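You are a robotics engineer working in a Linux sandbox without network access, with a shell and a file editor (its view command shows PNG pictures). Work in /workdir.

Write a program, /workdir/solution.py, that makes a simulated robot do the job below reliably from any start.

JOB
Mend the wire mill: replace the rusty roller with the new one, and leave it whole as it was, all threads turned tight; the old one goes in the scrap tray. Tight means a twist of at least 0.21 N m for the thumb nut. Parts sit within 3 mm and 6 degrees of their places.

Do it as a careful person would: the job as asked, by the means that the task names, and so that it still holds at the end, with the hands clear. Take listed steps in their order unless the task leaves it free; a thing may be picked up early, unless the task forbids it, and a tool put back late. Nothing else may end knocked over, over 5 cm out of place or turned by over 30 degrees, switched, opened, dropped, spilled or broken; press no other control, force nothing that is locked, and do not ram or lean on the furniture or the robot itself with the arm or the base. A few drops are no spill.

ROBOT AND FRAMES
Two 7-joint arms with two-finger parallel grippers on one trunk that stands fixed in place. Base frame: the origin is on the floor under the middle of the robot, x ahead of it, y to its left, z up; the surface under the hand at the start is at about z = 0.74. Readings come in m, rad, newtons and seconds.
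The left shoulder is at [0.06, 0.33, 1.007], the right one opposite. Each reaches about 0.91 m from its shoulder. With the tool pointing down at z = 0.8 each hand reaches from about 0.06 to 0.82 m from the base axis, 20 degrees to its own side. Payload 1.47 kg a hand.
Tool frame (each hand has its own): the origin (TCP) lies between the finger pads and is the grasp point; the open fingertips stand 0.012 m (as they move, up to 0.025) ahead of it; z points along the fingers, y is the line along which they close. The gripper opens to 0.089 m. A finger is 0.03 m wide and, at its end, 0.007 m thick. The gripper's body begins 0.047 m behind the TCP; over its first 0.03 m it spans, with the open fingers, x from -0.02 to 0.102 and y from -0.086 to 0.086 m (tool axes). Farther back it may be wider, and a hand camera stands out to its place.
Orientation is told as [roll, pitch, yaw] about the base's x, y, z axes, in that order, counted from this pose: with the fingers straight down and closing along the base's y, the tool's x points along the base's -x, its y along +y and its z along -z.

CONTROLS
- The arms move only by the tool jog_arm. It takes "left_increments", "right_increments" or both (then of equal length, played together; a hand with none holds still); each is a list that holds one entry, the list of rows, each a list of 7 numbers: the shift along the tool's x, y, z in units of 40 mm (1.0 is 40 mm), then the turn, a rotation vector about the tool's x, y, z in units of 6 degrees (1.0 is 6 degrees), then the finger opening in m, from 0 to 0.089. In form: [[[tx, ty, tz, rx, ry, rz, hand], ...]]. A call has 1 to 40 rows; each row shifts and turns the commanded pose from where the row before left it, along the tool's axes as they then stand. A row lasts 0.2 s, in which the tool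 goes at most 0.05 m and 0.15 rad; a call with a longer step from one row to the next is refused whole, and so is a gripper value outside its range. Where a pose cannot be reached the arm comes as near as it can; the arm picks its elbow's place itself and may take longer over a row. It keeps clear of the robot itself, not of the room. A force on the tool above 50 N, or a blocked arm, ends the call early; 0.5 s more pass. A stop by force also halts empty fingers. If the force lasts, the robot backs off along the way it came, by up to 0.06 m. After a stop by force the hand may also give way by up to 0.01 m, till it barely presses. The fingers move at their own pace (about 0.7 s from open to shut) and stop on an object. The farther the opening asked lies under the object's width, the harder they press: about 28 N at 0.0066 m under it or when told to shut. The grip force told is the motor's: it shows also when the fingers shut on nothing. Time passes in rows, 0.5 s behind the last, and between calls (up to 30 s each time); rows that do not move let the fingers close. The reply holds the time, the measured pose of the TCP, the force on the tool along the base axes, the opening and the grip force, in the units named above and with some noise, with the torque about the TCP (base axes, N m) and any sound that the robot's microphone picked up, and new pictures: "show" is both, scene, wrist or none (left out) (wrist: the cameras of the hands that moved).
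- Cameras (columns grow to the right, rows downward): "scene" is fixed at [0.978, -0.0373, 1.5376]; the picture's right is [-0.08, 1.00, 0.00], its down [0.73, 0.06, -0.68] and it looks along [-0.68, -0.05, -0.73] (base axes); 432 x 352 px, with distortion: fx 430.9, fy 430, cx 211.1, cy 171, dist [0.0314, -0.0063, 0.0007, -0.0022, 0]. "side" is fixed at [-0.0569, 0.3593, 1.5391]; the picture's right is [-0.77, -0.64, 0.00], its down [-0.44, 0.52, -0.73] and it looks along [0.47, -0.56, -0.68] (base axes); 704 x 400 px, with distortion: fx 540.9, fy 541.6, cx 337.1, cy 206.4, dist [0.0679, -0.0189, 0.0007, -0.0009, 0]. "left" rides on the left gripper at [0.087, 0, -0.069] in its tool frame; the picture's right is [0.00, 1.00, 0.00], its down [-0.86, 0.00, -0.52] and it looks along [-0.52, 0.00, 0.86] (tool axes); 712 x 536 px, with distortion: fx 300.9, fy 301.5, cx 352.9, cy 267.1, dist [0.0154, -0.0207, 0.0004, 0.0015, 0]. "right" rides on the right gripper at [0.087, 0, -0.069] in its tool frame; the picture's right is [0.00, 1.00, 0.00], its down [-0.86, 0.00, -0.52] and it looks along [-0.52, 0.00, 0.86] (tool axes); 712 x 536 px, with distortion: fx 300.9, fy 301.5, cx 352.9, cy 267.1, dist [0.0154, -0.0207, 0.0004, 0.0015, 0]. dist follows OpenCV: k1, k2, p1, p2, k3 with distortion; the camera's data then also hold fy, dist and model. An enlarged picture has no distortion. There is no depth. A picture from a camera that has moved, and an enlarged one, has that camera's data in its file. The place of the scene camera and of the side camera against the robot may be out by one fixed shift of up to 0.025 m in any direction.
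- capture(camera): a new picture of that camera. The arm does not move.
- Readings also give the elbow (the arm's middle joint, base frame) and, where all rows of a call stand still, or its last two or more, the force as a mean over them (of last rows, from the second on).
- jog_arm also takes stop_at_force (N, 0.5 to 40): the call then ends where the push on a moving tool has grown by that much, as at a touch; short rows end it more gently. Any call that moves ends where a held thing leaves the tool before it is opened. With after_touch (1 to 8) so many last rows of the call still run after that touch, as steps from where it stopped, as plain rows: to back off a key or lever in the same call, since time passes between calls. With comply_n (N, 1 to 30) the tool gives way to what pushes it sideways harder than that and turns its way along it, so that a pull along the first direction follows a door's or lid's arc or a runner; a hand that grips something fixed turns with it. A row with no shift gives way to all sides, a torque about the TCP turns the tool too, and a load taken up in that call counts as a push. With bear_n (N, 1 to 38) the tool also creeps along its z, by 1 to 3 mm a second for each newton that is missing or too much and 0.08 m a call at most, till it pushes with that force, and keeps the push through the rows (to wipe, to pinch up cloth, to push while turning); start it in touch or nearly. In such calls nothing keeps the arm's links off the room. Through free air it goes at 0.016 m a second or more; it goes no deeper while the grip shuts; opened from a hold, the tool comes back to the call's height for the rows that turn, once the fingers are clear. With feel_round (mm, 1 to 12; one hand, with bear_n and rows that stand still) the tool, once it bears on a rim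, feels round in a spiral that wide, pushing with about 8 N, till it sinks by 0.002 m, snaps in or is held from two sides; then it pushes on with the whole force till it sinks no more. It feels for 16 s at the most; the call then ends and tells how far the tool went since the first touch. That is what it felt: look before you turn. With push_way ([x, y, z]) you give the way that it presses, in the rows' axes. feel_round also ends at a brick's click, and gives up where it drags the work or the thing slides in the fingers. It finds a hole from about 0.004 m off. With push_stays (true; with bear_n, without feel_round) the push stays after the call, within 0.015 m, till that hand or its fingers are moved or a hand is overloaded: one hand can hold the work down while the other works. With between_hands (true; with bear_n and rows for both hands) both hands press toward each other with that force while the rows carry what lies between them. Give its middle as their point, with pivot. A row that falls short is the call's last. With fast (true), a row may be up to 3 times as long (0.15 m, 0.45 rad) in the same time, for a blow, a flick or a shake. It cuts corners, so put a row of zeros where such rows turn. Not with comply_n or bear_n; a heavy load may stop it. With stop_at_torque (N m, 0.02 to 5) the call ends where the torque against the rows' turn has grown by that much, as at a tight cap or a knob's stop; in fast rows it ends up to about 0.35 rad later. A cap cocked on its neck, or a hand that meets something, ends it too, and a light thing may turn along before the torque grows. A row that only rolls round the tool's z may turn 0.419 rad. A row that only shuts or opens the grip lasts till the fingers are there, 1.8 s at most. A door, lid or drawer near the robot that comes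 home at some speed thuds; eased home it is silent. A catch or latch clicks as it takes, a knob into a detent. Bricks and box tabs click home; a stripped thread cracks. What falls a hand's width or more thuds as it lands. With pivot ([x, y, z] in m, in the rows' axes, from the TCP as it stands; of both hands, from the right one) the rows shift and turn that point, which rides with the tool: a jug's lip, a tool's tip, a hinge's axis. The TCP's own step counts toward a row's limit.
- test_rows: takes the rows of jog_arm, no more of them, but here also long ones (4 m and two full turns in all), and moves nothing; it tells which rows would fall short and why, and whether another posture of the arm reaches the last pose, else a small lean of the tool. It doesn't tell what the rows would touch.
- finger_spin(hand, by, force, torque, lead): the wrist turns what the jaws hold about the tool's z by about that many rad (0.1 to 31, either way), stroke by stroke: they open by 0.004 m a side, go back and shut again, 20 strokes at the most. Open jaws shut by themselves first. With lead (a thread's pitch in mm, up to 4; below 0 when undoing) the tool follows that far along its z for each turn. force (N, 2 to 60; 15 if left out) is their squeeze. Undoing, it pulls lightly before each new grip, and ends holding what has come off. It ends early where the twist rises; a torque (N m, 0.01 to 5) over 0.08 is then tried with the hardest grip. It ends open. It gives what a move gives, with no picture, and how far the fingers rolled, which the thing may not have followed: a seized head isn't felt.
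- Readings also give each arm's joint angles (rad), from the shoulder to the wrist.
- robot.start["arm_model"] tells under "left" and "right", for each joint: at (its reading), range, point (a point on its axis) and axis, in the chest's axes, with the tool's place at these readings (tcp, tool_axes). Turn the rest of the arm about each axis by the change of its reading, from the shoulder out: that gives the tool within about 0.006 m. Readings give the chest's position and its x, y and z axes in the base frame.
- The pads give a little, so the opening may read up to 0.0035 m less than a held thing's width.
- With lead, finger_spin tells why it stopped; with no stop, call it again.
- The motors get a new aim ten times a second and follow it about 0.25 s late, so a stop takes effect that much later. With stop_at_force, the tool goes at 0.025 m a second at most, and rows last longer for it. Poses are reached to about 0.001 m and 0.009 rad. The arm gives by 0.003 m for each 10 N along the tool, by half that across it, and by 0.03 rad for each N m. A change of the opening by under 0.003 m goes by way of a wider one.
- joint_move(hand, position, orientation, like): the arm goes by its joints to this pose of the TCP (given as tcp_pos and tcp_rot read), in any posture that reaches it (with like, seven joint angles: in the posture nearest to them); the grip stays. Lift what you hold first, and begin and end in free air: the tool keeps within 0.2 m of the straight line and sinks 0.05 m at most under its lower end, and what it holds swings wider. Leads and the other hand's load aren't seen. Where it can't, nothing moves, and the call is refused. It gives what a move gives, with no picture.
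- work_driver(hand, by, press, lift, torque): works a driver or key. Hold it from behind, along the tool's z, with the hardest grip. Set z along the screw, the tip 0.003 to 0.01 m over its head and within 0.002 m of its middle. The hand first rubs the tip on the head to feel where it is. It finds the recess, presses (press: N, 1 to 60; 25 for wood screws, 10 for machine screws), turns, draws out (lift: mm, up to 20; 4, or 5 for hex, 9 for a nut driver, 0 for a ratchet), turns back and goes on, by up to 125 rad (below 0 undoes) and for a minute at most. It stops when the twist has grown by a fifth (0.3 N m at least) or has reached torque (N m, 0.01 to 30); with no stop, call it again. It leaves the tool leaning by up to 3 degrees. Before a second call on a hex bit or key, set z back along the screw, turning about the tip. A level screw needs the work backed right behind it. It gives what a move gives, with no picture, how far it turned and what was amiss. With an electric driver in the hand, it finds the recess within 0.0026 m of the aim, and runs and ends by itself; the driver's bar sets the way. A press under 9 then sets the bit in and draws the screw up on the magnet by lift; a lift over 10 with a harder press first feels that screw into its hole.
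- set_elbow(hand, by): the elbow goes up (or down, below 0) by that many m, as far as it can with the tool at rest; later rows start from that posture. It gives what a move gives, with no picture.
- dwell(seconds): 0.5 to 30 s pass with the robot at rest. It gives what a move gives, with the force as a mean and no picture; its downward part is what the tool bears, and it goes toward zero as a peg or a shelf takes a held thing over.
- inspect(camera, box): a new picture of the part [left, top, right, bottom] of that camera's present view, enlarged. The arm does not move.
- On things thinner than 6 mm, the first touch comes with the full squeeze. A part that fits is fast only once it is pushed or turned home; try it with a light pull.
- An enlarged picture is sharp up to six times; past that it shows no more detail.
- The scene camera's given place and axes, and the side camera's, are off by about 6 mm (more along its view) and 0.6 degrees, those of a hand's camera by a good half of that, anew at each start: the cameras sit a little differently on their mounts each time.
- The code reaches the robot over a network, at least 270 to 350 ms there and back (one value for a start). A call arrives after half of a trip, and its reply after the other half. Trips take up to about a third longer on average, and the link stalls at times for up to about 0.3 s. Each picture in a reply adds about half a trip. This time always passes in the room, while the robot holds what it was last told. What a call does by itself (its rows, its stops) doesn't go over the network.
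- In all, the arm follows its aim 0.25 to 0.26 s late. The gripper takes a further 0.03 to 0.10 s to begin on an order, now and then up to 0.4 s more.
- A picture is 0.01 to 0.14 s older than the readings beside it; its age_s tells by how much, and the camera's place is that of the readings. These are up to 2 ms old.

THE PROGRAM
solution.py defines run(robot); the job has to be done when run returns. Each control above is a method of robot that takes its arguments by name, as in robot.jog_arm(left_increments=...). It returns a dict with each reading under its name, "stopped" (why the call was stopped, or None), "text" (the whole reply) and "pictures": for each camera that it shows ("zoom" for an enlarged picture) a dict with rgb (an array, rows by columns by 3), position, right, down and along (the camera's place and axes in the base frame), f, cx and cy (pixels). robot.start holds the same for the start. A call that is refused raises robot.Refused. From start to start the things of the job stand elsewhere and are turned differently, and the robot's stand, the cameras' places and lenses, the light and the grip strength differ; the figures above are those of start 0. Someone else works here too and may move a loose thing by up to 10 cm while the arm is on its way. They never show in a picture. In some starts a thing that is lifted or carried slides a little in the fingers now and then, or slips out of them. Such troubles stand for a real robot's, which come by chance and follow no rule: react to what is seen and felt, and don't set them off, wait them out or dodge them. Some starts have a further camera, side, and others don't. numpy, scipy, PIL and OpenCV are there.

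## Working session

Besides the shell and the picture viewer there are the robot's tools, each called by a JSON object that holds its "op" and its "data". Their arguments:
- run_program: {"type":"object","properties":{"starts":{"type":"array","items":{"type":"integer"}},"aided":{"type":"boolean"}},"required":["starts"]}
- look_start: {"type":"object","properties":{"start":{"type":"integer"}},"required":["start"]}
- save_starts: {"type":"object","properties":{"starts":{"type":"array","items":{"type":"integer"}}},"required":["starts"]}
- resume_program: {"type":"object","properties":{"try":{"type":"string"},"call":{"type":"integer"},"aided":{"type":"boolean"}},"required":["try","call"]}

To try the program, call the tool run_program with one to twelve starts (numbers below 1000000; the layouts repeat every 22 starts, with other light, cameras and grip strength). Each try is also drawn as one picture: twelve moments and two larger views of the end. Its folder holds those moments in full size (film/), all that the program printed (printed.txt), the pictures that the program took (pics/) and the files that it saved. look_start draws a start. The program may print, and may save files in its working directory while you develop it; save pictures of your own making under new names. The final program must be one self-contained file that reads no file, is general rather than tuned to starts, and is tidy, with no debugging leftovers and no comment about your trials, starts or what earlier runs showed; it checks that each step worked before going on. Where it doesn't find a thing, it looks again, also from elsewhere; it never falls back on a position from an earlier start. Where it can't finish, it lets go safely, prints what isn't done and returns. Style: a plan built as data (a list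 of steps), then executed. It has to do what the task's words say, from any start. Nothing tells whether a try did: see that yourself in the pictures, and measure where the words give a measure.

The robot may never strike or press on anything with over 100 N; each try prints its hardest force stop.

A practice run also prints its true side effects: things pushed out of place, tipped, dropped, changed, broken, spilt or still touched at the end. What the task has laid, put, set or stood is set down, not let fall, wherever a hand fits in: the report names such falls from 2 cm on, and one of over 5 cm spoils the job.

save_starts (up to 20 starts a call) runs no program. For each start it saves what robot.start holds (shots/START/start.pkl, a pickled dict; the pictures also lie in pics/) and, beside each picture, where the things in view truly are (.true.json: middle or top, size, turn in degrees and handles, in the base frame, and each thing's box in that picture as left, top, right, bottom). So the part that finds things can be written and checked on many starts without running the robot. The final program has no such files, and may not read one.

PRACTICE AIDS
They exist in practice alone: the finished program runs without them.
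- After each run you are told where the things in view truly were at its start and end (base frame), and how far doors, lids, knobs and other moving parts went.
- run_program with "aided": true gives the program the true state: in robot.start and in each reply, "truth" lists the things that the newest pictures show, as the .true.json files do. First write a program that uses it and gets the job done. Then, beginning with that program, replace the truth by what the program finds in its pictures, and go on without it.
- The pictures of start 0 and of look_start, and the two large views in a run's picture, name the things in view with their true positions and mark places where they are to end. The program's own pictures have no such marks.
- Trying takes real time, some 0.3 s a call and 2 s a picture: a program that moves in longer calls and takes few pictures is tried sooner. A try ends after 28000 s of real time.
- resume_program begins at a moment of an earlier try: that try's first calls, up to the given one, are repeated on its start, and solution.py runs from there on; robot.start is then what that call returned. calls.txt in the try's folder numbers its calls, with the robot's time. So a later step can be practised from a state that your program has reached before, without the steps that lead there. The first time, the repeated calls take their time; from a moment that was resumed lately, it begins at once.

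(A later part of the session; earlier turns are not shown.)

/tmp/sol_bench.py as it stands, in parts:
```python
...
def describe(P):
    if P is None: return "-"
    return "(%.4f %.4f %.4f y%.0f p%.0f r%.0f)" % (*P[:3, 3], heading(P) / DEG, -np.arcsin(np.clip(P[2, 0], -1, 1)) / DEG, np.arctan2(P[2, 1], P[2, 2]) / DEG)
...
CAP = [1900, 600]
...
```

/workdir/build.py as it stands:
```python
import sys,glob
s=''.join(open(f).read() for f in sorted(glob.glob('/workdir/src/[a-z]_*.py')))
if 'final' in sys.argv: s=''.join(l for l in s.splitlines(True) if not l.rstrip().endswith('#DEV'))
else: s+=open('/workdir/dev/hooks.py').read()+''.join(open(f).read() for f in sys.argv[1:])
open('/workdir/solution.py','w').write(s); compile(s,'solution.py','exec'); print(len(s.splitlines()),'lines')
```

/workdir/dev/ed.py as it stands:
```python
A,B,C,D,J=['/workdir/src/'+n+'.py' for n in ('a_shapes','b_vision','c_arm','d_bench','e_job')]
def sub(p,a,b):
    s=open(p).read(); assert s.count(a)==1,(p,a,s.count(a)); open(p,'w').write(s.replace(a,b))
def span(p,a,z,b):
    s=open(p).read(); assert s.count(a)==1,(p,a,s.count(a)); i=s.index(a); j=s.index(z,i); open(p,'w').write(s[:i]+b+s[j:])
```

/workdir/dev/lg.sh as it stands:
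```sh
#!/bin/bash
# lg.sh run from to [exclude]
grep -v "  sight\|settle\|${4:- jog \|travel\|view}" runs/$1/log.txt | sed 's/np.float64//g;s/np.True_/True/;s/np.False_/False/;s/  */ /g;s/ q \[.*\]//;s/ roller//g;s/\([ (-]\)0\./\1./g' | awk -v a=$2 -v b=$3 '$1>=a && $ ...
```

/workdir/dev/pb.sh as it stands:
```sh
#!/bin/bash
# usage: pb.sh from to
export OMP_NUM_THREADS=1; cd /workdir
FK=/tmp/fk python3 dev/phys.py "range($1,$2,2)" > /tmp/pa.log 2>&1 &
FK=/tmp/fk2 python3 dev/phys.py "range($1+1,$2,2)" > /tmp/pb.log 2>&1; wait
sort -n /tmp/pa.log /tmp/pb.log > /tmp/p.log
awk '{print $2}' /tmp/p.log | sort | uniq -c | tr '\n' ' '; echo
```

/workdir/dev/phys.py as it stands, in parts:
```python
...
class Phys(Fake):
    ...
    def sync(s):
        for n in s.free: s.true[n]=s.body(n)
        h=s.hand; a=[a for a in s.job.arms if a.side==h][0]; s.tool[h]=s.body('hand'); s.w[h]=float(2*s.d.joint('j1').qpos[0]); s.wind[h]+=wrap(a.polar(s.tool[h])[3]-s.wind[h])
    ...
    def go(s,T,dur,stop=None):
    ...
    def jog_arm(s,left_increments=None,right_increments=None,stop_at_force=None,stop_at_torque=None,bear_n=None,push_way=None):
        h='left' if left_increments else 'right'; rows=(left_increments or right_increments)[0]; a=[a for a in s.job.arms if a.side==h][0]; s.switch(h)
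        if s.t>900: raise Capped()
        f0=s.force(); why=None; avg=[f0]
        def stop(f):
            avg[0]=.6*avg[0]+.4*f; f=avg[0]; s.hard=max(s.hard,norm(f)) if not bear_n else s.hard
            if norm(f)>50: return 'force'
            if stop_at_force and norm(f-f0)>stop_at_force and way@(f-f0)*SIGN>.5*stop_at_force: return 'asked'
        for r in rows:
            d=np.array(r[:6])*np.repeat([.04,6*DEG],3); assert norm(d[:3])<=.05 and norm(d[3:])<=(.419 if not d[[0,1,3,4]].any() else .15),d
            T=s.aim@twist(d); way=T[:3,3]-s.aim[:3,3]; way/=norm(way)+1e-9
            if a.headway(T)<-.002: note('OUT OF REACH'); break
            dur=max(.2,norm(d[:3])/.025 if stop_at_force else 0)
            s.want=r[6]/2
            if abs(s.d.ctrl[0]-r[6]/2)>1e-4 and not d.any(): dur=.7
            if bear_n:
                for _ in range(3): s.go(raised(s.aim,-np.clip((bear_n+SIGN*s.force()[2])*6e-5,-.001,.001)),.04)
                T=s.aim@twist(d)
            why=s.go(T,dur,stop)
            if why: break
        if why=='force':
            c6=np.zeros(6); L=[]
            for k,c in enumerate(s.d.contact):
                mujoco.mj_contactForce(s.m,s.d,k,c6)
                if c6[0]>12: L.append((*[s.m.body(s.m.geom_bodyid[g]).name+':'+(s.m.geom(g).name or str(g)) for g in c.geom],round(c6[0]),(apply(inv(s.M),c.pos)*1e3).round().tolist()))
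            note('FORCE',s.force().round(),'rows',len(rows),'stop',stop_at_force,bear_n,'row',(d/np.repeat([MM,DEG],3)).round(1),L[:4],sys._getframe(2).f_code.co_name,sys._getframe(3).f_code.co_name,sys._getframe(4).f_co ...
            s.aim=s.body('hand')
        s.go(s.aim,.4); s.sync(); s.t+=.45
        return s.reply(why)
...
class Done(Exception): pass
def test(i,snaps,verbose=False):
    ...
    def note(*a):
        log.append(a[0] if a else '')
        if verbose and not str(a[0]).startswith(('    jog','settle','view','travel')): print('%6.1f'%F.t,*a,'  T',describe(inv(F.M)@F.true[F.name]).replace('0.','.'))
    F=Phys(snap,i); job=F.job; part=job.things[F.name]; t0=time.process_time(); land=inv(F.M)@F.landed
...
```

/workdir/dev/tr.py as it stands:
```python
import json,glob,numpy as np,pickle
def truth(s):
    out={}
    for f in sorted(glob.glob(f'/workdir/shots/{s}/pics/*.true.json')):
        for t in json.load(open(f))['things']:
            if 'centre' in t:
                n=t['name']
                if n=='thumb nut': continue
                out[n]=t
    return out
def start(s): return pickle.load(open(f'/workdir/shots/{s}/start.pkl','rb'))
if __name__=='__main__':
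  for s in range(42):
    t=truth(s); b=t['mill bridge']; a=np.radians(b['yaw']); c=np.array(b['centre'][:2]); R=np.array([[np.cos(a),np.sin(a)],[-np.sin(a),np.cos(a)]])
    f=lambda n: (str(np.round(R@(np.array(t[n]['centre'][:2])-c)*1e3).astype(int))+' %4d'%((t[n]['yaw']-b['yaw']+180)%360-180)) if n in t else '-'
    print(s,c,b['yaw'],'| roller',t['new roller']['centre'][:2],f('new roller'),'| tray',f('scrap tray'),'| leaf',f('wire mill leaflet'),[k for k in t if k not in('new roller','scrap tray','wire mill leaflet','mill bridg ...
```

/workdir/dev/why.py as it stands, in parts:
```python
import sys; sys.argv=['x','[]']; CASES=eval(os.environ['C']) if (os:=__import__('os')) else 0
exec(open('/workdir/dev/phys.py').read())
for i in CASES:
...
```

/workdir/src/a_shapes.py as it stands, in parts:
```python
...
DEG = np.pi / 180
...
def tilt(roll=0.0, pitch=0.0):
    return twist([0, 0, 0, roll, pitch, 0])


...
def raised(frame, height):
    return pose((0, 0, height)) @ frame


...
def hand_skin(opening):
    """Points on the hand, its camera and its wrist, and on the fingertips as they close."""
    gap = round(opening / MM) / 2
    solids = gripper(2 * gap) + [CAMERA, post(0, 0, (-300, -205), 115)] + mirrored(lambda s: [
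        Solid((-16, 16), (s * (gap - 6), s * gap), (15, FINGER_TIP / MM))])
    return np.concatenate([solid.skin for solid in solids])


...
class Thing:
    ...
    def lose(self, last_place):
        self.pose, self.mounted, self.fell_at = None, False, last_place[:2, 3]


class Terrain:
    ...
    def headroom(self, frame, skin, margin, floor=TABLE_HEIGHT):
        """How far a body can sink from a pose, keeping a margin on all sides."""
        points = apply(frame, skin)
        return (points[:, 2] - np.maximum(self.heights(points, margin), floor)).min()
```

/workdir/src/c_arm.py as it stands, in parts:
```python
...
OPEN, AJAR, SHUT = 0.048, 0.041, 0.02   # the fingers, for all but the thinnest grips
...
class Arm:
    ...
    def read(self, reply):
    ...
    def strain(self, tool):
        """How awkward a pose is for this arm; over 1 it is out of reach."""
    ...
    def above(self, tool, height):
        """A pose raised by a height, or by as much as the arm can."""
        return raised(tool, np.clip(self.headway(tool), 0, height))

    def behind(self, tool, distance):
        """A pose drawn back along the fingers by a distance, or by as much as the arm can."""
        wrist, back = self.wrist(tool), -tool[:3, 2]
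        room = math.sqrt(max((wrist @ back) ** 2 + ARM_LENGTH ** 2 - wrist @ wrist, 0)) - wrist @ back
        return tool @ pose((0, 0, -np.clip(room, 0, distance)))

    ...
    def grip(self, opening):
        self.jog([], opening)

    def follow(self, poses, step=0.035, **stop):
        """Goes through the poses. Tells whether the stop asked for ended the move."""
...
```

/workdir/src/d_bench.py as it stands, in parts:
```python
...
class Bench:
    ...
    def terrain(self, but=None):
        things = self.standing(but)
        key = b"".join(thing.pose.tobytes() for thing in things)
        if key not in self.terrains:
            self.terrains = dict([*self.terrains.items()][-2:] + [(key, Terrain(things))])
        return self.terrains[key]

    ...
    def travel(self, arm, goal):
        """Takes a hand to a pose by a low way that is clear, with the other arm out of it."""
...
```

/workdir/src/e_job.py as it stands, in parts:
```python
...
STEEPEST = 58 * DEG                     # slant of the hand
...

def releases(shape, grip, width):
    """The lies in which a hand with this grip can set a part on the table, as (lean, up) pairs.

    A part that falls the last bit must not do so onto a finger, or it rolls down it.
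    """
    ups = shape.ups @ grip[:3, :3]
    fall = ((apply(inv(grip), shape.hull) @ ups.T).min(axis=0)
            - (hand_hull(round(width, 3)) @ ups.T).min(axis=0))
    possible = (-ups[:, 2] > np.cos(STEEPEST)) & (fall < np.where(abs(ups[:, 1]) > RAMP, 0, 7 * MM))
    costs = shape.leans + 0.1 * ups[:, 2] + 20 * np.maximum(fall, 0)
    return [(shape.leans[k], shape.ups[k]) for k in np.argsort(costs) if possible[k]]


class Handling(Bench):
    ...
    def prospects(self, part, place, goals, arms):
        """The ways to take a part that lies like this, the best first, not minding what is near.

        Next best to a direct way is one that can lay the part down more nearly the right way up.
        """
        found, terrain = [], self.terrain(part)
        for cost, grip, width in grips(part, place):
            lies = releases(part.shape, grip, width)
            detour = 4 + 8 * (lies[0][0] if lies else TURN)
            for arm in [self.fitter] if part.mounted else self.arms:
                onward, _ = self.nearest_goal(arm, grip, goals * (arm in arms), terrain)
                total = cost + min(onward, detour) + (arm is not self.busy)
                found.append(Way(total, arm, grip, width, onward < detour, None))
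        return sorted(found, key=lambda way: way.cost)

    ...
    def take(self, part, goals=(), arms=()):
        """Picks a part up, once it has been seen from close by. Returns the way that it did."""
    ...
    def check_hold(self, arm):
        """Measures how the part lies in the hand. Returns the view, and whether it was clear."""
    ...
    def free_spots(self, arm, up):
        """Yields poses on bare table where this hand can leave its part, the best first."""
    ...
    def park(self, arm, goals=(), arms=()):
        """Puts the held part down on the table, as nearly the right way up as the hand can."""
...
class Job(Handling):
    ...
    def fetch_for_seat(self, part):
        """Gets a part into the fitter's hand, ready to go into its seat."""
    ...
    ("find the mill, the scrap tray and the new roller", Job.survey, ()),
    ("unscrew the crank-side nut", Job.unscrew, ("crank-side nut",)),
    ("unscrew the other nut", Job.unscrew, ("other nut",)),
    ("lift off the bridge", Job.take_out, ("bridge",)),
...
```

```bash
cd /workdir && export OMP_NUM_THREADS=1; PLACE='nut:tilt(rng.choice([90,180])*DEG)' python3 dev/phys.py "[6,1]" v | grep -v "=====\|put in\|hold" | sed 's/ roller//;s/\([ (-]\)0\./\1./g;s/np.float64//;s/np.False_/F/;s/np.True_/T/;s/  */ /g;s/other nut//;s/crank-side nut//' | cut -c1-150
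```

```text
 11.3 way  ('right', 'cost 19.31', F, (.048), '(.4847 -.2331 .7703 y-126 p-32 r0)') T (-.1835 -.0384 .0058 y49 p0 r180)
 20.3 way  ('right', 'cost 19.48', F, (.048), '(.4831 -.2338 .7703 y-107 p-32 r-0)') T (-.1835 -.0384 .0058 y49 p0 r180)
 32.5 way  ('right', 'cost 20.72', F, (.048), '(.4741 -.2292 .7680 y135 p56 r0)') T (-.1835 -.0384 .0058 y49 p0 r180)
 48.8 way  ('right', 'cost 19.70', F, (.048), '(.4731 -.2302 .7680 y137 p56 r0)') T (-.1835 -.0384 .0058 y49 p0 r180)
 56.0 spot  (-.0500 -.1100 .0152 y-179 p90 r-167) (.4106 -.3921 .7657 y92 p-34 r-1) T (-.1826 -.0393 .0058 y49 p0 r180)
 86.7 lowered True (.4101 -.3699 .7580 y91 p90 r85) 2.8 T (-.0500 -.1100 .0181 y-179 p87 r-98)
 91.7 way  ('right', 'cost 7.81', F, (.048), '(.4096 -.3564 .7680 y91 p56 r-0)') T (-.0499 -.1111 .0155 y-179 p83 r-90)
 118.5 way  ('right', 'cost 6.81', F, (.048), '(.4139 -.3566 .7680 y92 p56 r0)') T (-.0500 -.1066 .0155 y-179 p81 r90)
 125.4 spot  (-.0500 -.1100 .0110 y-88 p0 r0) (.4107 -.3823 .7645 y92 p-34 r0) T (-.0501 -.1056 .0155 y-178 p78 r90)
 164.6 lowered True (.4100 -.3700 .7554 y-178 p0 r-0) 4.4 T (-.0499 -.1099 .0153 y-166 p-0 r-0)
 169.5 way  ('right', 'cost .93', T, (.048), '(.4101 -.3705 .7675 y105 p0 r0)') T (-.0500 -.1099 .0110 y-166 p-0 r-0)
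 214.6 way  ('right', 'cost -.07', T, (.048), '(.4094 -.3697 .7675 y104 p0 r-0)') T (-.0500 -.1099 .0110 y-166 p-0 r-0)
6 ok L20 s10 other n (-184 -38 6) lean 180 t 274 parks 2 drags 0 hard 5 cpu 22
 10.9 way  ('left', 'cost 19.63', F, (.048), '(.4656 .1917 .7703 y83 p-32 r0)') T (-.1795 -.0540 .0058 y11 p-0 r180)
 26.9 way  ('left', 'cost 18.69', F, (.048), '(.4617 .1883 .7703 y76 p-32 r0)') T (-.1795 -.0540 .0058 y11 p-0 r180)
 33.9 spot  (-.2450 .0550 .0058 y47 p-0 r180) (.4946 .3112 .7700 y91 p-32 r0) T (-.1800 -.0543 .0058 y11 p-0 r-180)
 52.0 lowered True (.4946 .3181 .7460 y2 p-0 r-180) .2 T (-.2450 .0552 .0058 y26 p0 r180)
 56.9 way  ('left', 'cost 20.66', F, (.048), '(.4890 .3269 .7680 y126 p56 r0)') T (-.2450 .0552 .0058 y26 p-0 r180)
 70.3 way  ('left', 'cost 19.24', F, (.048), '(.4980 .3176 .7703 y165 p-32 r0)') T (-.2450 .0552 .0058 y26 p-0 r180)
 82.7 way  ('left', 'cost 18.24', F, (.048), '(.4978 .3162 .7703 y161 p-32 r0)') T (-.2450 .0552 .0058 y26 p-0 r180)
 89.6 spot  (-.2450 .0550 .0058 y26 p-0 r180) (.4980 .3171 .7703 y161 p-32 r-0) T (-.2446 .0544 .0058 y26 p-0 r-180)
 107.9 lowered True (.4947 .3182 .7458 y-19 p0 r180) .0 T (-.2449 .0555 .0058 y26 p0 r-180)
 112.9 way  ('left', 'cost 20.67', F, (.048), '(.4884 .3273 .7680 y129 p56 r0)') T (-.2449 .0554 .0058 y26 p-0 r180)
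 128.2 way  ('left', 'cost 19.24', F, (.048), '(.5000 .3165 .7703 y154 p-32 r0)') T (-.2449 .0554 .0058 y26 p-0 r180)
 141.0 way  ('left', 'cost 20.72', F, (.048), '(.4888 .3106 .7680 y-123 p56 r-0)') T (-.2449 .0554 .0058 y26 p-0 r180)
 151.8 way  ('left', 'cost 20.67', F, (.048), '(.4887 .3254 .7680 y129 p56 r0)') T (-.2449 .0554 .0058 y26 p-0 r180)
 167.8 way  ('left', 'cost 19.24', F, (.048), '(.4984 .3186 .7703 y-172 p-32 r0)') T (-.2449 .0554 .0058 y26 p-0 r180)
 190.7 way  ('left', 'cost 18.24', F, (.048), '(.5016 .3197 .7703 y-170 p-32 r0)') T (-.2449 .0554 .0058 y26 p-0 r180)
 197.6 spot  (-.2450 .0550 .0155 y-35 p-60 r-90) (.4706 .3136 .7623 y-170 p58 r-1) T (-.2450 .0555 .0058 y26 p-0 r180)
 225.8 lowered True (.4946 .3182 .7593 y-80 p-60 r-90) 3.8 T (-.2453 .0551 .0191 y-33 p-60 r-91)
 230.8 way  ('left', 'cost 5.97', F, (.048), '(.5019 .3205 .7703 y-168 p-32 r0)') T (-.2462 .0556 .0155 y-124 p-65 r-90)
 256.8 way  ('left', 'cost 4.97', F, (.048), '(.5036 .3168 .7703 y-172 p-32 r0)') T (-.2427 .0532 .0155 y-34 p-49 r-90)
 263.7 spot  (-.2450 .0550 .0128 y144 p0 r15) (.4827 .3159 .7651 y-172 p43 r-2) T (-.2429 .0534 .0155 y-35 p-49 r-90)
 292.2 lowered True (.4947 .3182 .7558 y99 p0 r15) 3.0 T (-.2448 .0552 .0159 y-83 p-11 r-10)
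 297.2 way  ('left', 'cost 1.22', T, (.048), '(.4901 .3192 .7675 y140 p0 r-0)') T (-.2473 .0521 .0110 y-84 p0 r0)
 323.6 way  ('left', 'cost .22', T, (.048), '(.4912 .3176 .7675 y140 p-0 r0)') T (-.2473 .0521 .0110 y-84 p0 r0)
1 ok L1 s9 crank-s (-180 -54 6) lean 180 t 366 parks 4 drags 0 hard 5 cpu 33
```

```bash
cd /workdir && export OMP_NUM_THREADS=1; sed "s/('    jog','settle','view','travel')/('view',)/" dev/phys.py > /tmp/phys2.py; PLACE='nut:tilt(rng.choice([90,180])*DEG)' python3 /tmp/phys2.py "[6]" v | awk '$1>164 && $1<216' | sed 's/ roller//;s/\([ (-]\)0\./\1./g;s/np.float64//;s/np.False_/F/;s/np.True_/T/;s/  */ /g;s/other nut//;s/crank-side nut//;s/ T (.*//' | cut -c1-150; grep -n "def joint_move" -A6 dev/fake.py | cut -c1-200
```

```text
 164.6 jog r 10 {'stop_at_force': 4} [0.4106, -.3827, .7688] [ . -34.3 92.4] F 0 Tz .4 w .030915967652168946 0 q [ . . . . . . -23.75]
 164.6 lowered True (.4100 -.3700 .7554 y-178 p0 r-0) 4.4
 165.6 jog r 1 [0.4107, -.3827, .769] [ .2 -34.3 92.3] F 0 Tz .4 w .030916304953183198 0 q [ . . . . . . -23.75]
 167.2 jog r 1 [0.4107, -.3827, .7692] [ .2 -34.3 92.3] F 0 Tz .4 w .04099999999999998 0 q [ . . . . . . -23.75]
 169.0 jog r 5 [0.4126, -.4248, .8312] [ .2 -34.3 92.3] F 0 Tz .4 w .04099999999999998 0 q [ . . . . . . -23.86]
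 169.5 way  ('right', 'cost .93', T, (.048), '(.4101 -.3705 .7675 y105 p0 r0)')
 169.5 travel right lack .0000 rows 194 top .909 [417. 427. 424. 540.] [ .352 -.115 .842 1.946]
 178.4 jog r 40 [0.4128, -.4136, .9095] [ .2 -27.3 162.4] F 0 Tz .4 w .041000000001206426 0 q [ . . . . . . -25.06]
 187.2 jog r 40 [0.4126, -.4023, .8857] [ .1 -20.2 -135. ] F 0 Tz .4 w .041000000000988385 0 q [ . . . . . . -26.12]
 196.1 jog r 40 [0.4121, -.3909, .846] [ .1 -13. -72.4] F 0 Tz .4 w .041000000000808084 0 q [ . . . . . . -27.18]
 204.9 jog r 40 [0.4111, -.3797, .8406] [ . -5.9 -9.8] F 0 Tz .4 w .0410000000006027 0 q [ . . . . . . -28.24]
 212.6 jog r 34 [0.4101, -.3705, .8425] [ . -. 104.9] F 0 Tz .4 w .04100000000000031 0 q [ . . . . . . -30.22]
 214.1 jog r 1 [0.4101, -.3705, .8425] [ . -. 104.9] F 0 Tz .4 w .04799999999999999 0 q [ . . . . . . -30.22]
 214.1 settle [-.037 -.01 -. . . -.019]
 214.6 way  ('right', 'cost -.07', T, (.048), '(.4094 -.3697 .7675 y104 p0 r-0)')
 214.6 settle [ .954 -.503 .007 -.008 -.013 -.972]
27:    def joint_move(s,hand,position,orientation,like):
28-        a=[a for a in s.job.arms if a.side==hand][0]; T=np.eye(4); T[:3,:3]=Rotation.from_euler('xyz',orientation).as_matrix(); T[:3,3]=position; s.tool[hand]=T@DOWN; s.wind[hand]=a.polar(T@DOWN)[3
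29-    def jog_arm(s,left_increments=None,right_increments=None,stop_at_force=None,stop_at_torque=None):
30-        h='left' if left_increments else 'right'; rows=(left_increments or right_increments)[0]; a=[a for a in s.job.arms if a.side==h][0]; s.t+=.85
31-        assert 1<=len(rows)<=40
32-        for r in rows:
33-            d=np.array(r[:6])*np.repeat([.04,6*DEG],3); s.t+=max(.2,norm(d[:3])/.025 if stop_at_force else 0)
```

```bash
cd /workdir && export OMP_NUM_THREADS=1; cat > /tmp/e.py <<'EOF'
exec(open('/workdir/dev/ed.py').read())
sub(J,"def releases(shape, grip, width):","def releases(shape, grip, width, steepest=STEEPEST):")
sub(J,"(-ups[:, 2] > np.cos(STEEPEST))","(-ups[:, 2] > np.cos(steepest))")
sub(J,"lies = releases(part.shape, grip, width)","lies = releases(part.shape, grip, width, STEEPEST - 3 * DEG)")
sub('/workdir/dev/phys.py',"            why=s.go(T,dur,stop)\n","            why=s.go(T,dur,stop); s.sync()\n")
EOF
python3 /tmp/e.py; python3 build.py; PLACE='nut:tilt(rng.choice([90,180,180])*DEG)' dev/pb.sh 0 12; cut -c1-190 /tmp/p.log; cat exp/e3.py | head -30 | cut -c1-160
```

```text
2133 lines
     12 ok 
0 ok L17 s9 crank-s (-163  -55  16) lean  90 t 56 parks 1 drags 0 hard 4 cpu 6
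1 ok L1 s9 crank-s (-180  -54   6) lean 180 t 89 parks 2 drags 0 hard 4 cpu 11
2 ok L17 s9 crank-s (-197  -87  15) lean  90 t 56 parks 1 drags 0 hard 5 cpu 6
3 ok L15 s9 crank-s (-192  -32   6) lean 180 t 85 parks 2 drags 0 hard 5 cpu 11
4 ok L11 s10 other n (-191  -15   6) lean 180 t 92 parks 2 drags 0 hard 6 cpu 10
5 ok L9 s10 other n (-198 -114  15) lean  90 t 66 parks 1 drags 0 hard 4 cpu 6
6 ok L20 s10 other n (-184  -38   6) lean 180 t 87 parks 2 drags 0 hard 5 cpu 9
7 ok L19 s10 other n (-159  -24   6) lean 180 t 107 parks 2 drags 0 hard 5 cpu 12
8 ok L11 s10 other n (-181 -107   6) lean 180 t 82 parks 2 drags 0 hard 5 cpu 10
9 ok L20 s9 crank-s (-154 -117   6) lean 180 t 83 parks 2 drags 0 hard 5 cpu 9
10 ok L13 s10 other n (-158  -69  15) lean  90 t 79 parks 1 drags 0 hard 5 cpu 7
11 ok L6 s10 other n (-194   -6   6) lean 180 t 85 parks 2 drags 0 hard 5 cpu 13

def _drag(job, name, way, press, yaw, shift=0):
    part, arm = job.things[name], job.fitter
    top = apply(part.pose, part.shape.skin)[:, 2].max()
    c = apply(part.pose, (shift, 0, 0))
    tool = min((pose((c[0], c[1], top + 0.0246), heading(part.pose) + yaw + k * np.pi) @ DOWN for k in (0, 1)), key=arm.strain)
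    job.travel(arm, raised(tool, 0.06)); job.look(arm); arm.grip(0.0)
    arm.settle(raised(tool, 0.01)); arm.feel(raised(tool, -0.006), 3, 2 * MM)
    d = arm.tool[:3, :3].T @ (pose(yaw=heading(part.pose) + way)[:3, 0])
    note("DRAG", name, way, press, describe(part.pose), arm.tool[:3, 3])
    for _ in range(2): arm.jog([np.r_[d * 0.004, 0, 0, 0]] * 5, bear_n=press)
    note("DRAGGED", arm.tool[:3, 3])
    arm.follow([raised(arm.tool, 0.07)]); arm.grip(OPEN)
    v = job.look(arm); part.fell_at = part.pose[:2, 3]; job.find(part, [v], part.pose[:2, 3], 0.1); note("NOW", describe(part.pose))
PLAN = PLAN[:2] + [("drag", _drag, a) for a in [("crank-side nut", 0, 8, 0), ("crank-side nut", np.pi, 8, np.pi / 2),
   ("new roller", 0, 15, 0), ("new roller", np.pi, 25, 0), ("new roller", np.pi / 2, 15, 0)]]
ATTEMPTS = 1
```

```bash
cd /workdir && cat > exp/right.py <<'EOF'

def _upset(job, name, side):
    part = job.things[name]; arm = job.take(part).arm; job.check_hold(arm)
    up = (tilt(side * 52 * DEG))[2, :3]
    hold = arm.hold
    for spot in job.free_spots(arm, np.array([0, 0, 1.0]) * np.sign((arm.tool @ hold)[2, 2])):
        lie = raised(spot @ tilt(side * 55 * DEG), 0.014); tool = lie @ inv(hold)
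        if arm.strain(tool) < 0.9 and job.terrain().headroom(tool, hand_skin(0.06), 0.02) > -0.002: break
    job.travel(arm, arm.above(tool, 0.04)); arm.follow([tool], 0.01)
    arm.load = arm.hold = None; arm.grip(0.06); arm.follow([arm.behind(arm.tool, 0.08)], 0.02); arm.grip(OPEN)
    part.lose(lie); note("UPSET")
def _right(job, name):
    part = job.things[name]; note("RIGHTING", describe(part.pose))
    arm = job.fetch_for_seat(part); note("RIGHTED"); job.park(arm)
PLAN = PLAN[:1] + [s for side in (1, -1, 1) for s in (("upset", _upset, ("new roller", side)), ("right", _right, ("new roller",)))]
ATTEMPTS = 3; CAP[0] = 700
EOF
python3 build.py exp/right.py
```

```text
2149 lines
```

{"op": "run_program", "data": {"starts": [27,29,3], "aided": true}}

```text
start 27: the program ran to its end; ended at 635 s after 319 calls; force stops 0; side effects: none; picture: runs/025_start27/film.png
truly, at the start (base frame, m): new roller middle [0.307, 0.202, 0.755], turned 69.0 degrees; grooved roller middle [0.632, 0.103, 0.846], turned -45.0 degrees; mill bridge middle [0.629, 0.106, 0.869], turned -45.0 degrees; thumb nut middle [0.573, 0.162, 0.885], turned -45.0 degrees; thumb nut middle [0.685, 0.05, 0.885], turned -45.0 degrees; rusty roller middle [0.632, 0.103, 0.815], turned -45.0 degrees; scrap top [0.693, -0.148, 0.744], turned -45.0 degrees
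truly, at the end (base frame, m): new roller middle [0.635, 0.304, 0.755], turned -65.0 degrees; grooved roller middle [0.633, 0.103, 0.846], turned -45.0 degrees; mill bridge middle [0.629, 0.106, 0.869], turned -45.0 degrees; thumb nut middle [0.573, 0.162, 0.885], turned -45.0 degrees; thumb nut middle [0.685, 0.05, 0.885], turned -36.0 degrees; rusty roller middle [0.632, 0.103, 0.815], turned -45.0 degrees; scrap top [0.693, -0.148, 0.744], turned -45.0 degrees
Could not upset: the left arm fell short of its aim.
Could not upset: the left arm fell short of its aim.
Could not right: the new roller slipped out of the left hand.
Could not right: the new roller slipped out of the left hand.
Could not right: the new roller does not come to lie well.
Not done: right; upset; right; upset; right.
sim time 635.3 calls 319 cpu 142

start 29: the program ran to its end; ended at 620 s after 293 calls; force stops 0; side effects: none; picture: runs/025_start29/film.png
truly, at the start (base frame, m): new roller middle [0.453, 0.266, 0.755], turned -20.0 degrees; grooved roller middle [0.668, 0.138, 0.846], turned -45.0 degrees; mill bridge middle [0.665, 0.141, 0.869], turned -45.0 degrees; thumb nut middle [0.609, 0.197, 0.885], turned -45.0 degrees; thumb nut middle [0.721, 0.086, 0.885], turned -45.0 degrees; rusty roller middle [0.668, 0.138, 0.815], turned -45.0 degrees; scrap top [0.561, 0.103, 0.744], turned 133.0 degrees
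truly, at the end (base frame, m): new roller middle [0.74, -0.095, 0.755], turned 172.0 degrees; grooved roller middle [0.668, 0.138, 0.846], turned -45.0 degrees; mill bridge middle [0.665, 0.141, 0.869], turned -45.0 degrees; thumb nut middle [0.609, 0.197, 0.885], turned -45.0 degrees; thumb nut middle [0.721, 0.086, 0.885], turned -45.0 degrees; rusty roller middle [0.668, 0.138, 0.815], turned -45.0 degrees; scrap top [0.561, 0.103, 0.744], turned 133.0 degrees
Could not right: the new roller does not come to lie well.
Could not right: the new roller slipped out of the right hand.
Could not right: the new roller does not come to lie well.
Not done: right; upset; right; upset; right.
sim time 619.7 calls 293 cpu 126

start 3: the program ran to its end; ended at 142 s after 43 calls; force stops 0; side effects: none; picture: runs/025_start3/film.png
truly, at the start (base frame, m): new roller middle [0.637, -0.032, 0.755], turned -87.0 degrees; grooved roller middle [0.52, 0.075, 0.846], turned -90.0 degrees; mill bridge middle [0.52, 0.08, 0.869], turned -90.0 degrees; thumb nut middle [0.52, 0.159, 0.885], turned -90.0 degrees; thumb nut middle [0.52, 0.001, 0.885], turned -90.0 degrees; rusty roller middle [0.52, 0.075, 0.815], turned -90.0 degrees; scrap top [0.385, -0.145, 0.744], turned -90.0 degrees; scrap tray middle [0.385, -0.145, 0.752], turned -90.0 degrees
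truly, at the end (base frame, m): new roller middle [0.329, 0.008, 0.755], turned 134.0 degrees; grooved roller middle [0.52, 0.075, 0.845], turned -90.0 degrees; mill bridge middle [0.52, 0.08, 0.869], turned -90.0 degrees; thumb nut middle [0.52, 0.159, 0.885], turned -134.0 degrees; thumb nut middle [0.52, 0.001, 0.885], turned -90.0 degrees; rusty roller middle [0.52, 0.075, 0.815], turned -90.0 degrees; scrap top [0.385, -0.145, 0.744], turned -90.0 degrees
Could not upset: the fingers missed the new roller.
Could not upset: the right arm fell short of its aim.
Could not upset: the right arm fell short of its aim.
Not done: upset; right; upset; right; upset; right.
sim time 141.9 calls 43 cpu 30
```

```bash
cd /workdir; W=140 dev/lg.sh 025_start29 60 400 | grep -v "fallen\|truth [^n]\|mill \|calib\|leaflet" | sed 's/truth new/T/' | head -90
```

```text
 71.0 #24 UPSET
 71.0 #24 ===== right
 71.0 #24 search new .00 -
 88.4 #29 T (.602, -.058, .755) -108.0 0
 88.4 #29 search new .74 (.6068 -.0544 .7553 y-109 p-0 r-0)
 104.3 #31 search new .84 (.6015 -.0542 .7551 y-109 p0 r0)
 104.3 #31 RIGHTING (.6015 -.0542 .7551 y-109 p0 r0)
 104.3 #31 way new ('right', 'cost 4.37', False, (.047), '(.6015 -.0542 .7716 y-109 p-0 r0)')
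 119.1 #34 way new ('right', 'cost 3.38', False, (.047), '(.6016 -.0517 .7714 y-108 p-0 r0)')
 127.9 #38 T (.6, -.057, .755) -108.0 0
 127.9 #38 hold new .82 [ .988 -2.305 14.373 .775 .662 -.036]
 127.9 #38 spot new (.2050 -.1100 .0153 y-78 p0 r-0) (.7342 -.0840 .7697 y-123 p-1 r1)
 132.7 #40 T (.731, -.089, .793) -123.0 1
 132.7 #40 hold new .80 [ .767 -2.254 14.996 .458 .762 -.08 ]
 138.3 #42 lowered True (.7332 -.0824 .7561 y-123 p1 r-0) .8
 141.8 #45 T (.733, -.089, .755) -123.0 0
 141.8 #45 way new ('right', 'cost 3.87', False, (.047), '(.7340 -.0825 .7718 y-123 p-0 r0)')
 146.1 #48 way new ('right', 'cost 3.87', False, (.047), '(.7342 -.0823 .7718 y-123 p-0 r0)')
 154.2 #51 spot new (.2050 -.1100 .0153 y-78 p0 r-0) (.7327 -.0823 .7736 y-123 p-0 r0)
 157.3 #53 T (.73, -.087, .795) -123.0 0
 157.3 #53 hold new .82 [-.522 -2.179 18.407 -1.055 .328 -.131]
 160.9 #55 lowered True (.7316 -.0822 .7619 y-123 p-0 r-0) 6.6
 164.6 #58 T (.726, -.085, .755) -124.0 0
 164.6 #58 way new ('right', 'cost 4.85', False, (.047), '(.7274 -.0781 .7718 y-125 p0 r0)')
 169.2 #61 way new ('right', 'cost 3.85', False, (.047), '(.7277 -.0783 .7718 y-125 p-0 r0)')
 176.1 #63 spot new (.2050 -.1100 .0153 y-80 p0 r-0) (.7324 -.0829 .7722 y-124 p-0 r-0)
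 179.6 #65 T (.73, -.087, .796) -124.0 0
 179.6 #65 hold new .83 [ .562 -2.283 15.905 -.527 .725 -.009]
 186.4 #68 lowered True (.7336 -.0817 .7567 y-125 p-0 r0) 1.4
 189.3 #71 T (.732, -.088, .755) -125.0 0
 189.3 #71 way new ('right', 'cost 4.87', False, (.047), '(.7331 -.0816 .7718 y-125 p0 r0)')
 193.7 #74 way new ('right', 'cost 3.87', False, (.047), '(.7336 -.0813 .7718 y-125 p-0 r0)')
 200.5 #76 spot new (.2050 -.1100 .0153 y-80 p0 r-0) (.7326 -.0825 .7718 y-125 p-0 r0)
 203.2 #78 T (.729, -.087, .795) -125.0 0
 203.2 #78 hold new .81 [-.014 -2.274 15.761 -.572 .909 -.236]
 209.3 #81 lowered True (.7336 -.0824 .7562 y-125 p0 r0) .9
 212.2 #84 way new ('right', 'cost 4.87', False, (.047), '(.7337 -.0821 .7718 y-125 p0 r0)')
 216.8 #87 way new ('right', 'cost 3.87', False, (.047), '(.7339 -.0822 .7718 y-125 p-0 r0)')
 224.8 #90 spot new (.2050 -.1100 .0153 y-80 p0 r-0) (.7329 -.0822 .7723 y-125 p0 r-0)
 227.8 #92 T (.729, -.087, .794) -125.0 0
 227.8 #92 hold new .82 [-.649 -2.335 16.16 -.427 .295 -.163]
 234.2 #95 lowered True (.7333 -.0822 .7564 y-125 p0 r-0) 1.1
 238.0 #98 T (.732, -.088, .755) -125.0 0
 238.0 #98 way new ('right', 'cost 4.87', False, (.047), '(.7333 -.0817 .7718 y-125 p-0 r0)')
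 243.3 #101 way new ('right', 'cost 3.87', False, (.047), '(.7334 -.0820 .7718 y-125 p0 r0)')
 251.0 #104 spot new (.2050 -.1100 .0153 y-80 p0 r-0) (.7327 -.0825 .7724 y-125 p-0 r-0)
 253.6 #106 hold new .84 [-.145 -2.263 16.689 -.949 .483 -.266]
 260.1 #109 lowered True (.7333 -.0816 .7559 y-125 p0 r0) .6
 263.0 #112 T (.732, -.087, .755) -125.0 0
 263.0 #112 way new ('right', 'cost 4.87', False, (.047), '(.7334 -.0810 .7718 y-125 p-0 r0)')
 267.5 #115 way new ('right', 'cost 3.87', False, (.047), '(.7334 -.0810 .7718 y-125 p0 r0)')
 275.3 #118 spot new (.2050 -.1100 .0153 y-80 p0 r-0) (.7329 -.0821 .7719 y-125 p-0 r-0)
 277.9 #120 T (.729, -.087, .795) -125.0 0
 277.9 #120 hold new .78 [-.811 -2.126 16.332 -.834 .803 -.289]
 283.9 #123 lowered True (.7334 -.0819 .7558 y-125 p-0 r0) .5
 286.9 #126 way new ('right', 'cost 4.87', False, (.047), '(.7332 -.0811 .7718 y-125 p-0 r-0)')
 291.5 #129 way new ('right', 'cost 3.87', False, (.047), '(.7337 -.0813 .7718 y-125 p0 r0)')
 298.0 #131 spot new (.2050 -.1100 .0153 y-80 p0 r-0) (.7326 -.0827 .7719 y-125 p0 r-0)
 300.9 #133 hold new .82 [ .135 -2.293 16.122 -.54 .536 -.014]
 307.2 #136 lowered True (.7339 -.0816 .7561 y-125 p0 r0) .8
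 310.4 #139 T (.732, -.088, .755) -125.0 0
 310.4 #139 TROUBLE right the new does not come to lie well
 310.4 #139 ===== right
 310.4 #139 RIGHTING (.7337 -.0818 .7553 y-125 p0 r0)
 310.4 #139 way new ('right', 'cost 4.87', False, (.047), '(.7337 -.0818 .7718 y-125 p-0 r0)')
 314.7 #142 way new ('right', 'cost 3.88', False, (.047), '(.7342 -.0814 .7718 y-125 p-0 r0)')
 323.5 #146 spot new (.2050 -.1100 .0153 y-80 p0 r-0) (.7329 -.0820 .7715 y-125 p-0 r0)
 326.1 #147 TROUBLE right the new slipped out of the right hand
 326.1 #147 ===== right
 329.2 #149 search new .00 -
 336.1 #151 T (.752, -.097, .755) -123.0 70
 336.1 #151 search new .87 (.7574 -.0940 .7545 y-123 p-0 r-72)
 336.1 #151 RIGHTING (.7574 -.0940 .7545 y-123 p-0 r-72)
 336.1 #151 way new ('right', 'cost 11.75', False, (.047), '(.7581 -.1006 .7736 y-126 p15 r-13)')
 358.1 #154 way new ('right', 'cost 10.81', False, (.047), '(.7544 -.0960 .7734 y-126 p15 r-12)')
 373.0 #162 T (.751, -.095, .755) -123.0 70
 373.0 #162 hold new .83 [ -.46 -2.366 19.594 57.061 -16.1 8.728]
 373.0 #162 spot new (.2200 -.1100 .0188 y-138 p-0 r-34) (.7383 -.0872 .7770 y-176 p16 r25)
 377.9 #164 T (.737, -.094, .799) 178.0 34
 377.9 #164 hold new .81 [ -1.029 -2.164 19.268 58.298 -15.47 8.627]
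 384.4 #167 lowered True (.7437 -.0926 .7586 y177 p0 r-34) -.3
 389.0 #171 T (.736, -.112, .755) 175.0 110
 389.0 #171 way new ('right', 'cost 10.57', False, (.047), '(.7421 -.1130 .7738 y175 p0 r-6)')
 398.3 #174 way new ('right', 'cost 9.43', False, (.047), '(.7434 -.1115 .7761 y175 p-0 r-3)')
```

```bash
cd /workdir && ls && wc -l src/*.py && cat exp/right.py && ls runs | tail -12
```

```text
build.py
dev
e1.py
exp
lib0.py
mont.py
pics
runs
shots
solution.py
src
src_v1
src_v2
start0
v
   463 src/a_shapes.py
   275 src/b_vision.py
   218 src/c_arm.py
   372 src/d_bench.py
   745 src/e_job.py
  2073 total

def _upset(job, name, side):
    part = job.things[name]; arm = job.take(part).arm; job.check_hold(arm)
    up = (tilt(side * 52 * DEG))[2, :3]
    hold = arm.hold
    for spot in job.free_spots(arm, np.array([0, 0, 1.0]) * np.sign((arm.tool @ hold)[2, 2])):
        lie = raised(spot @ tilt(side * 55 * DEG), 0.014); tool = lie @ inv(hold)
        if arm.strain(tool) < 0.9 and job.terrain().headroom(tool, hand_skin(0.06), 0.02) > -0.002: break
    job.travel(arm, arm.above(tool, 0.04)); arm.follow([tool], 0.01)
    arm.load = arm.hold = None; arm.grip(0.06); arm.follow([arm.behind(arm.tool, 0.08)], 0.02); arm.grip(OPEN)
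    part.lose(lie); note("UPSET")
def _right(job, name):
    part = job.things[name]; note("RIGHTING", describe(part.pose))
    arm = job.fetch_for_seat(part); note("RIGHTED"); job.park(arm)
PLAN = PLAN[:1] + [s for side in (1, -1, 1) for s in (("upset", _upset, ("new roller", side)), ("right", _right, ("new roller",)))]
ATTEMPTS = 3; CAP[0] = 700
023_start11
024_start22
024_start23
024_start24
024_start25
024_start26
024_start27
024_start28
024_start29
025_start27
025_start29
025_start3
```

```bash
cd /workdir && W=140 dev/lg.sh 025_start29 380 620 | head -120
```

```text
 384.4 #167 lowered True (.7437 -.0926 .7586 y177 p0 r-34) -.3
 389.0 #171 truth new (.736, -.112, .755) 175.0 110
 389.0 #171 way new ('right', 'cost 10.57', False, (.047), '(.7421 -.1130 .7738 y175 p0 r-6)')
 398.3 #174 way new ('right', 'cost 9.43', False, (.047), '(.7434 -.1115 .7761 y175 p-0 r-3)')
 413.1 #182 truth new (.736, -.111, .755) 175.0 105
 413.1 #182 hold new .83 [ -1.46 -2.277 20.605 -77.857 -.168 -.422]
 413.1 #182 spot new (.2200 -.1100 .0150 y-140 p-0 r73) (.7444 -.0969 .7753 y174 p0 r-5)
 417.0 #184 truth new (.737, -.094, .794) 175.0 108
 417.0 #184 hold new .82 [ -1.497 -2.465 20.7 -78.3 -.4 -.383]
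 423.4 #187 lowered True (.7430 -.0931 .7558 y175 p-0 r73) .8
 426.8 #190 truth new (.738, -.096, .755) 175.0 110
 426.8 #190 way new ('right', 'cost 9.42', False, (.047), '(.7435 -.0944 .7745 y175 p-0 r-2)')
 432.3 #193 way new ('right', 'cost 9.44', False, (.047), '(.7447 -.0946 .7753 y175 p0 r-3)')
 444.8 #200 truth new (.738, -.094, .755) 175.0 105
 444.8 #200 hold new .80 [ -1.949 -2.181 20.56 -76.889 -.644 -.889]
 444.8 #200 spot new (.2200 -.1100 .0150 y-140 p-0 r73) (.7447 -.0965 .7754 y174 p1 r-4)
 448.8 #202 truth new (.737, -.095, .794) 175.0 107
 448.8 #202 hold new .82 [ -2.001 -2.405 20.625 -77.905 -.766 -.879]
 455.3 #205 lowered True (.7428 -.0926 .7554 y175 p-0 r73) .4
 458.5 #208 truth new (.738, -.087, .755) 175.0 79
 458.5 #208 way new ('right', 'cost 9.47', False, (.047), '(.7435 -.0930 .7740 y174 p0 r-22)')
 465.4 #211 way new ('right', 'cost 8.78', False, (.047), '(.7443 -.0903 .7724 y175 p0 r-17)')
 478.3 #218 truth new (.738, -.085, .755) 175.0 73
 478.3 #218 hold new .78 [-.999 -2.271 17.298 57.779 -.438 .264]
 478.3 #218 spot new (.2650 -.0800 .0186 y-81 p0 r-27) (.7914 -.0987 .7747 y-125 p0 r31)
 484.0 #220 truth new (.795, -.109, .799) -125.0 26
 484.0 #220 hold new .74 [-1.336 -2.62 18.083 54.502 -.734 .399]
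 490.7 #223 lowered True (.7963 -.1034 .7567 y-126 p-0 r-27) -1.9
 495.3 #227 truth new (.791, -.106, .755) -126.0 0
 495.3 #227 way new ('right', 'cost 5.84', False, (.047), '(.7900 -.1030 .7706 y-126 p15 r0)')
 501.7 #230 way new ('right', 'cost 4.84', False, (.047), '(.7900 -.1030 .7715 y-126 p15 r0)')
 515.1 #237 truth new (.789, -.105, .755) -126.0 0
 515.1 #237 hold new .85 [ -4.726 -1.599 19.494 -3.106 -19.334 -.048]
 515.1 #237 spot new (.2500 -.0650 .0153 y-96 p0 r-0) (.7967 -.0855 .7751 y-142 p19 r-3)
 519.9 #239 truth new (.795, -.086, .798) -141.0 5
 519.9 #239 hold new .87 [ -4.488 -1.814 18.571 -1.619 -19.632 .218]
 525.8 #242 lowered True (.7968 -.0822 .7577 y-141 p-0 r-0) 2.4
 531.5 #246 truth new (.796, -.086, .755) -141.0 0
 531.5 #246 way new ('right', 'cost 4.83', False, (.047), '(.7957 -.0831 .7712 y-141 p15 r0)')
 535.7 #249 way new ('right', 'cost 4.83', False, (.047), '(.7973 -.0821 .7712 y-142 p15 r0)')
 543.6 #252 spot new (.2500 -.0650 .0153 y-97 p0 r-0) (.7929 -.0851 .7716 y-142 p15 r-0)
 546.3 #254 truth new (.79, -.087, .795) -141.0 0
 546.3 #254 hold new .91 [ -5.477 -2.055 17.618 -1.156 -20.111 -.098]
 552.4 #257 lowered True (.7958 -.0818 .7578 y-142 p-0 r0) 2.5
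 556.8 #261 truth new (.796, -.085, .755) -143.0 0
 556.8 #261 way new ('right', 'cost 4.83', False, (.047), '(.7964 -.0822 .7712 y-143 p15 r0)')
 560.9 #264 way new ('right', 'cost 4.83', False, (.047), '(.7964 -.0825 .7712 y-143 p15 r-0)')
 569.7 #268 spot new (.2350 -.0500 .0153 y-113 p0 r-0) (.7917 -.0628 .7715 y-158 p15 r0)
 572.5 #270 truth new (.791, -.063, .794) -157.0 0
 572.5 #270 hold new .94 [ .651 -2.335 15.008 -.36 -15.92 .02 ]
 578.8 #273 lowered True (.7959 -.0603 .7581 y-158 p-0 r0) 2.8
 584.2 #277 truth new (.792, -.065, .755) -158.0 0
 584.2 #277 way new ('right', 'cost 4.83', False, (.047), '(.7936 -.0618 .7712 y-158 p15 r0)')
 588.2 #280 way new ('right', 'cost 4.83', False, (.047), '(.7935 -.0620 .7712 y-158 p15 r0)')
 596.9 #283 spot new (.2200 -.1100 .0153 y-143 p-0 r-0) (.7392 -.0922 .7712 y172 p15 r-0)
 600.6 #285 truth new (.737, -.092, .795) 172.0 0
 600.6 #285 hold new .81 [ -5.571 -1.592 20.531 -2.668 -23.848 -.003]
 606.9 #288 lowered True (.7442 -.0933 .7584 y172 p0 r0) 3.1
 612.0 #292 truth new (.74, -.095, .755) 172.0 0
 612.0 #292 TROUBLE right the new does not come to lie well
 612.0 #292 ===== put down what is in the hand
 612.0 #292 ===== withdraw the hand
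```

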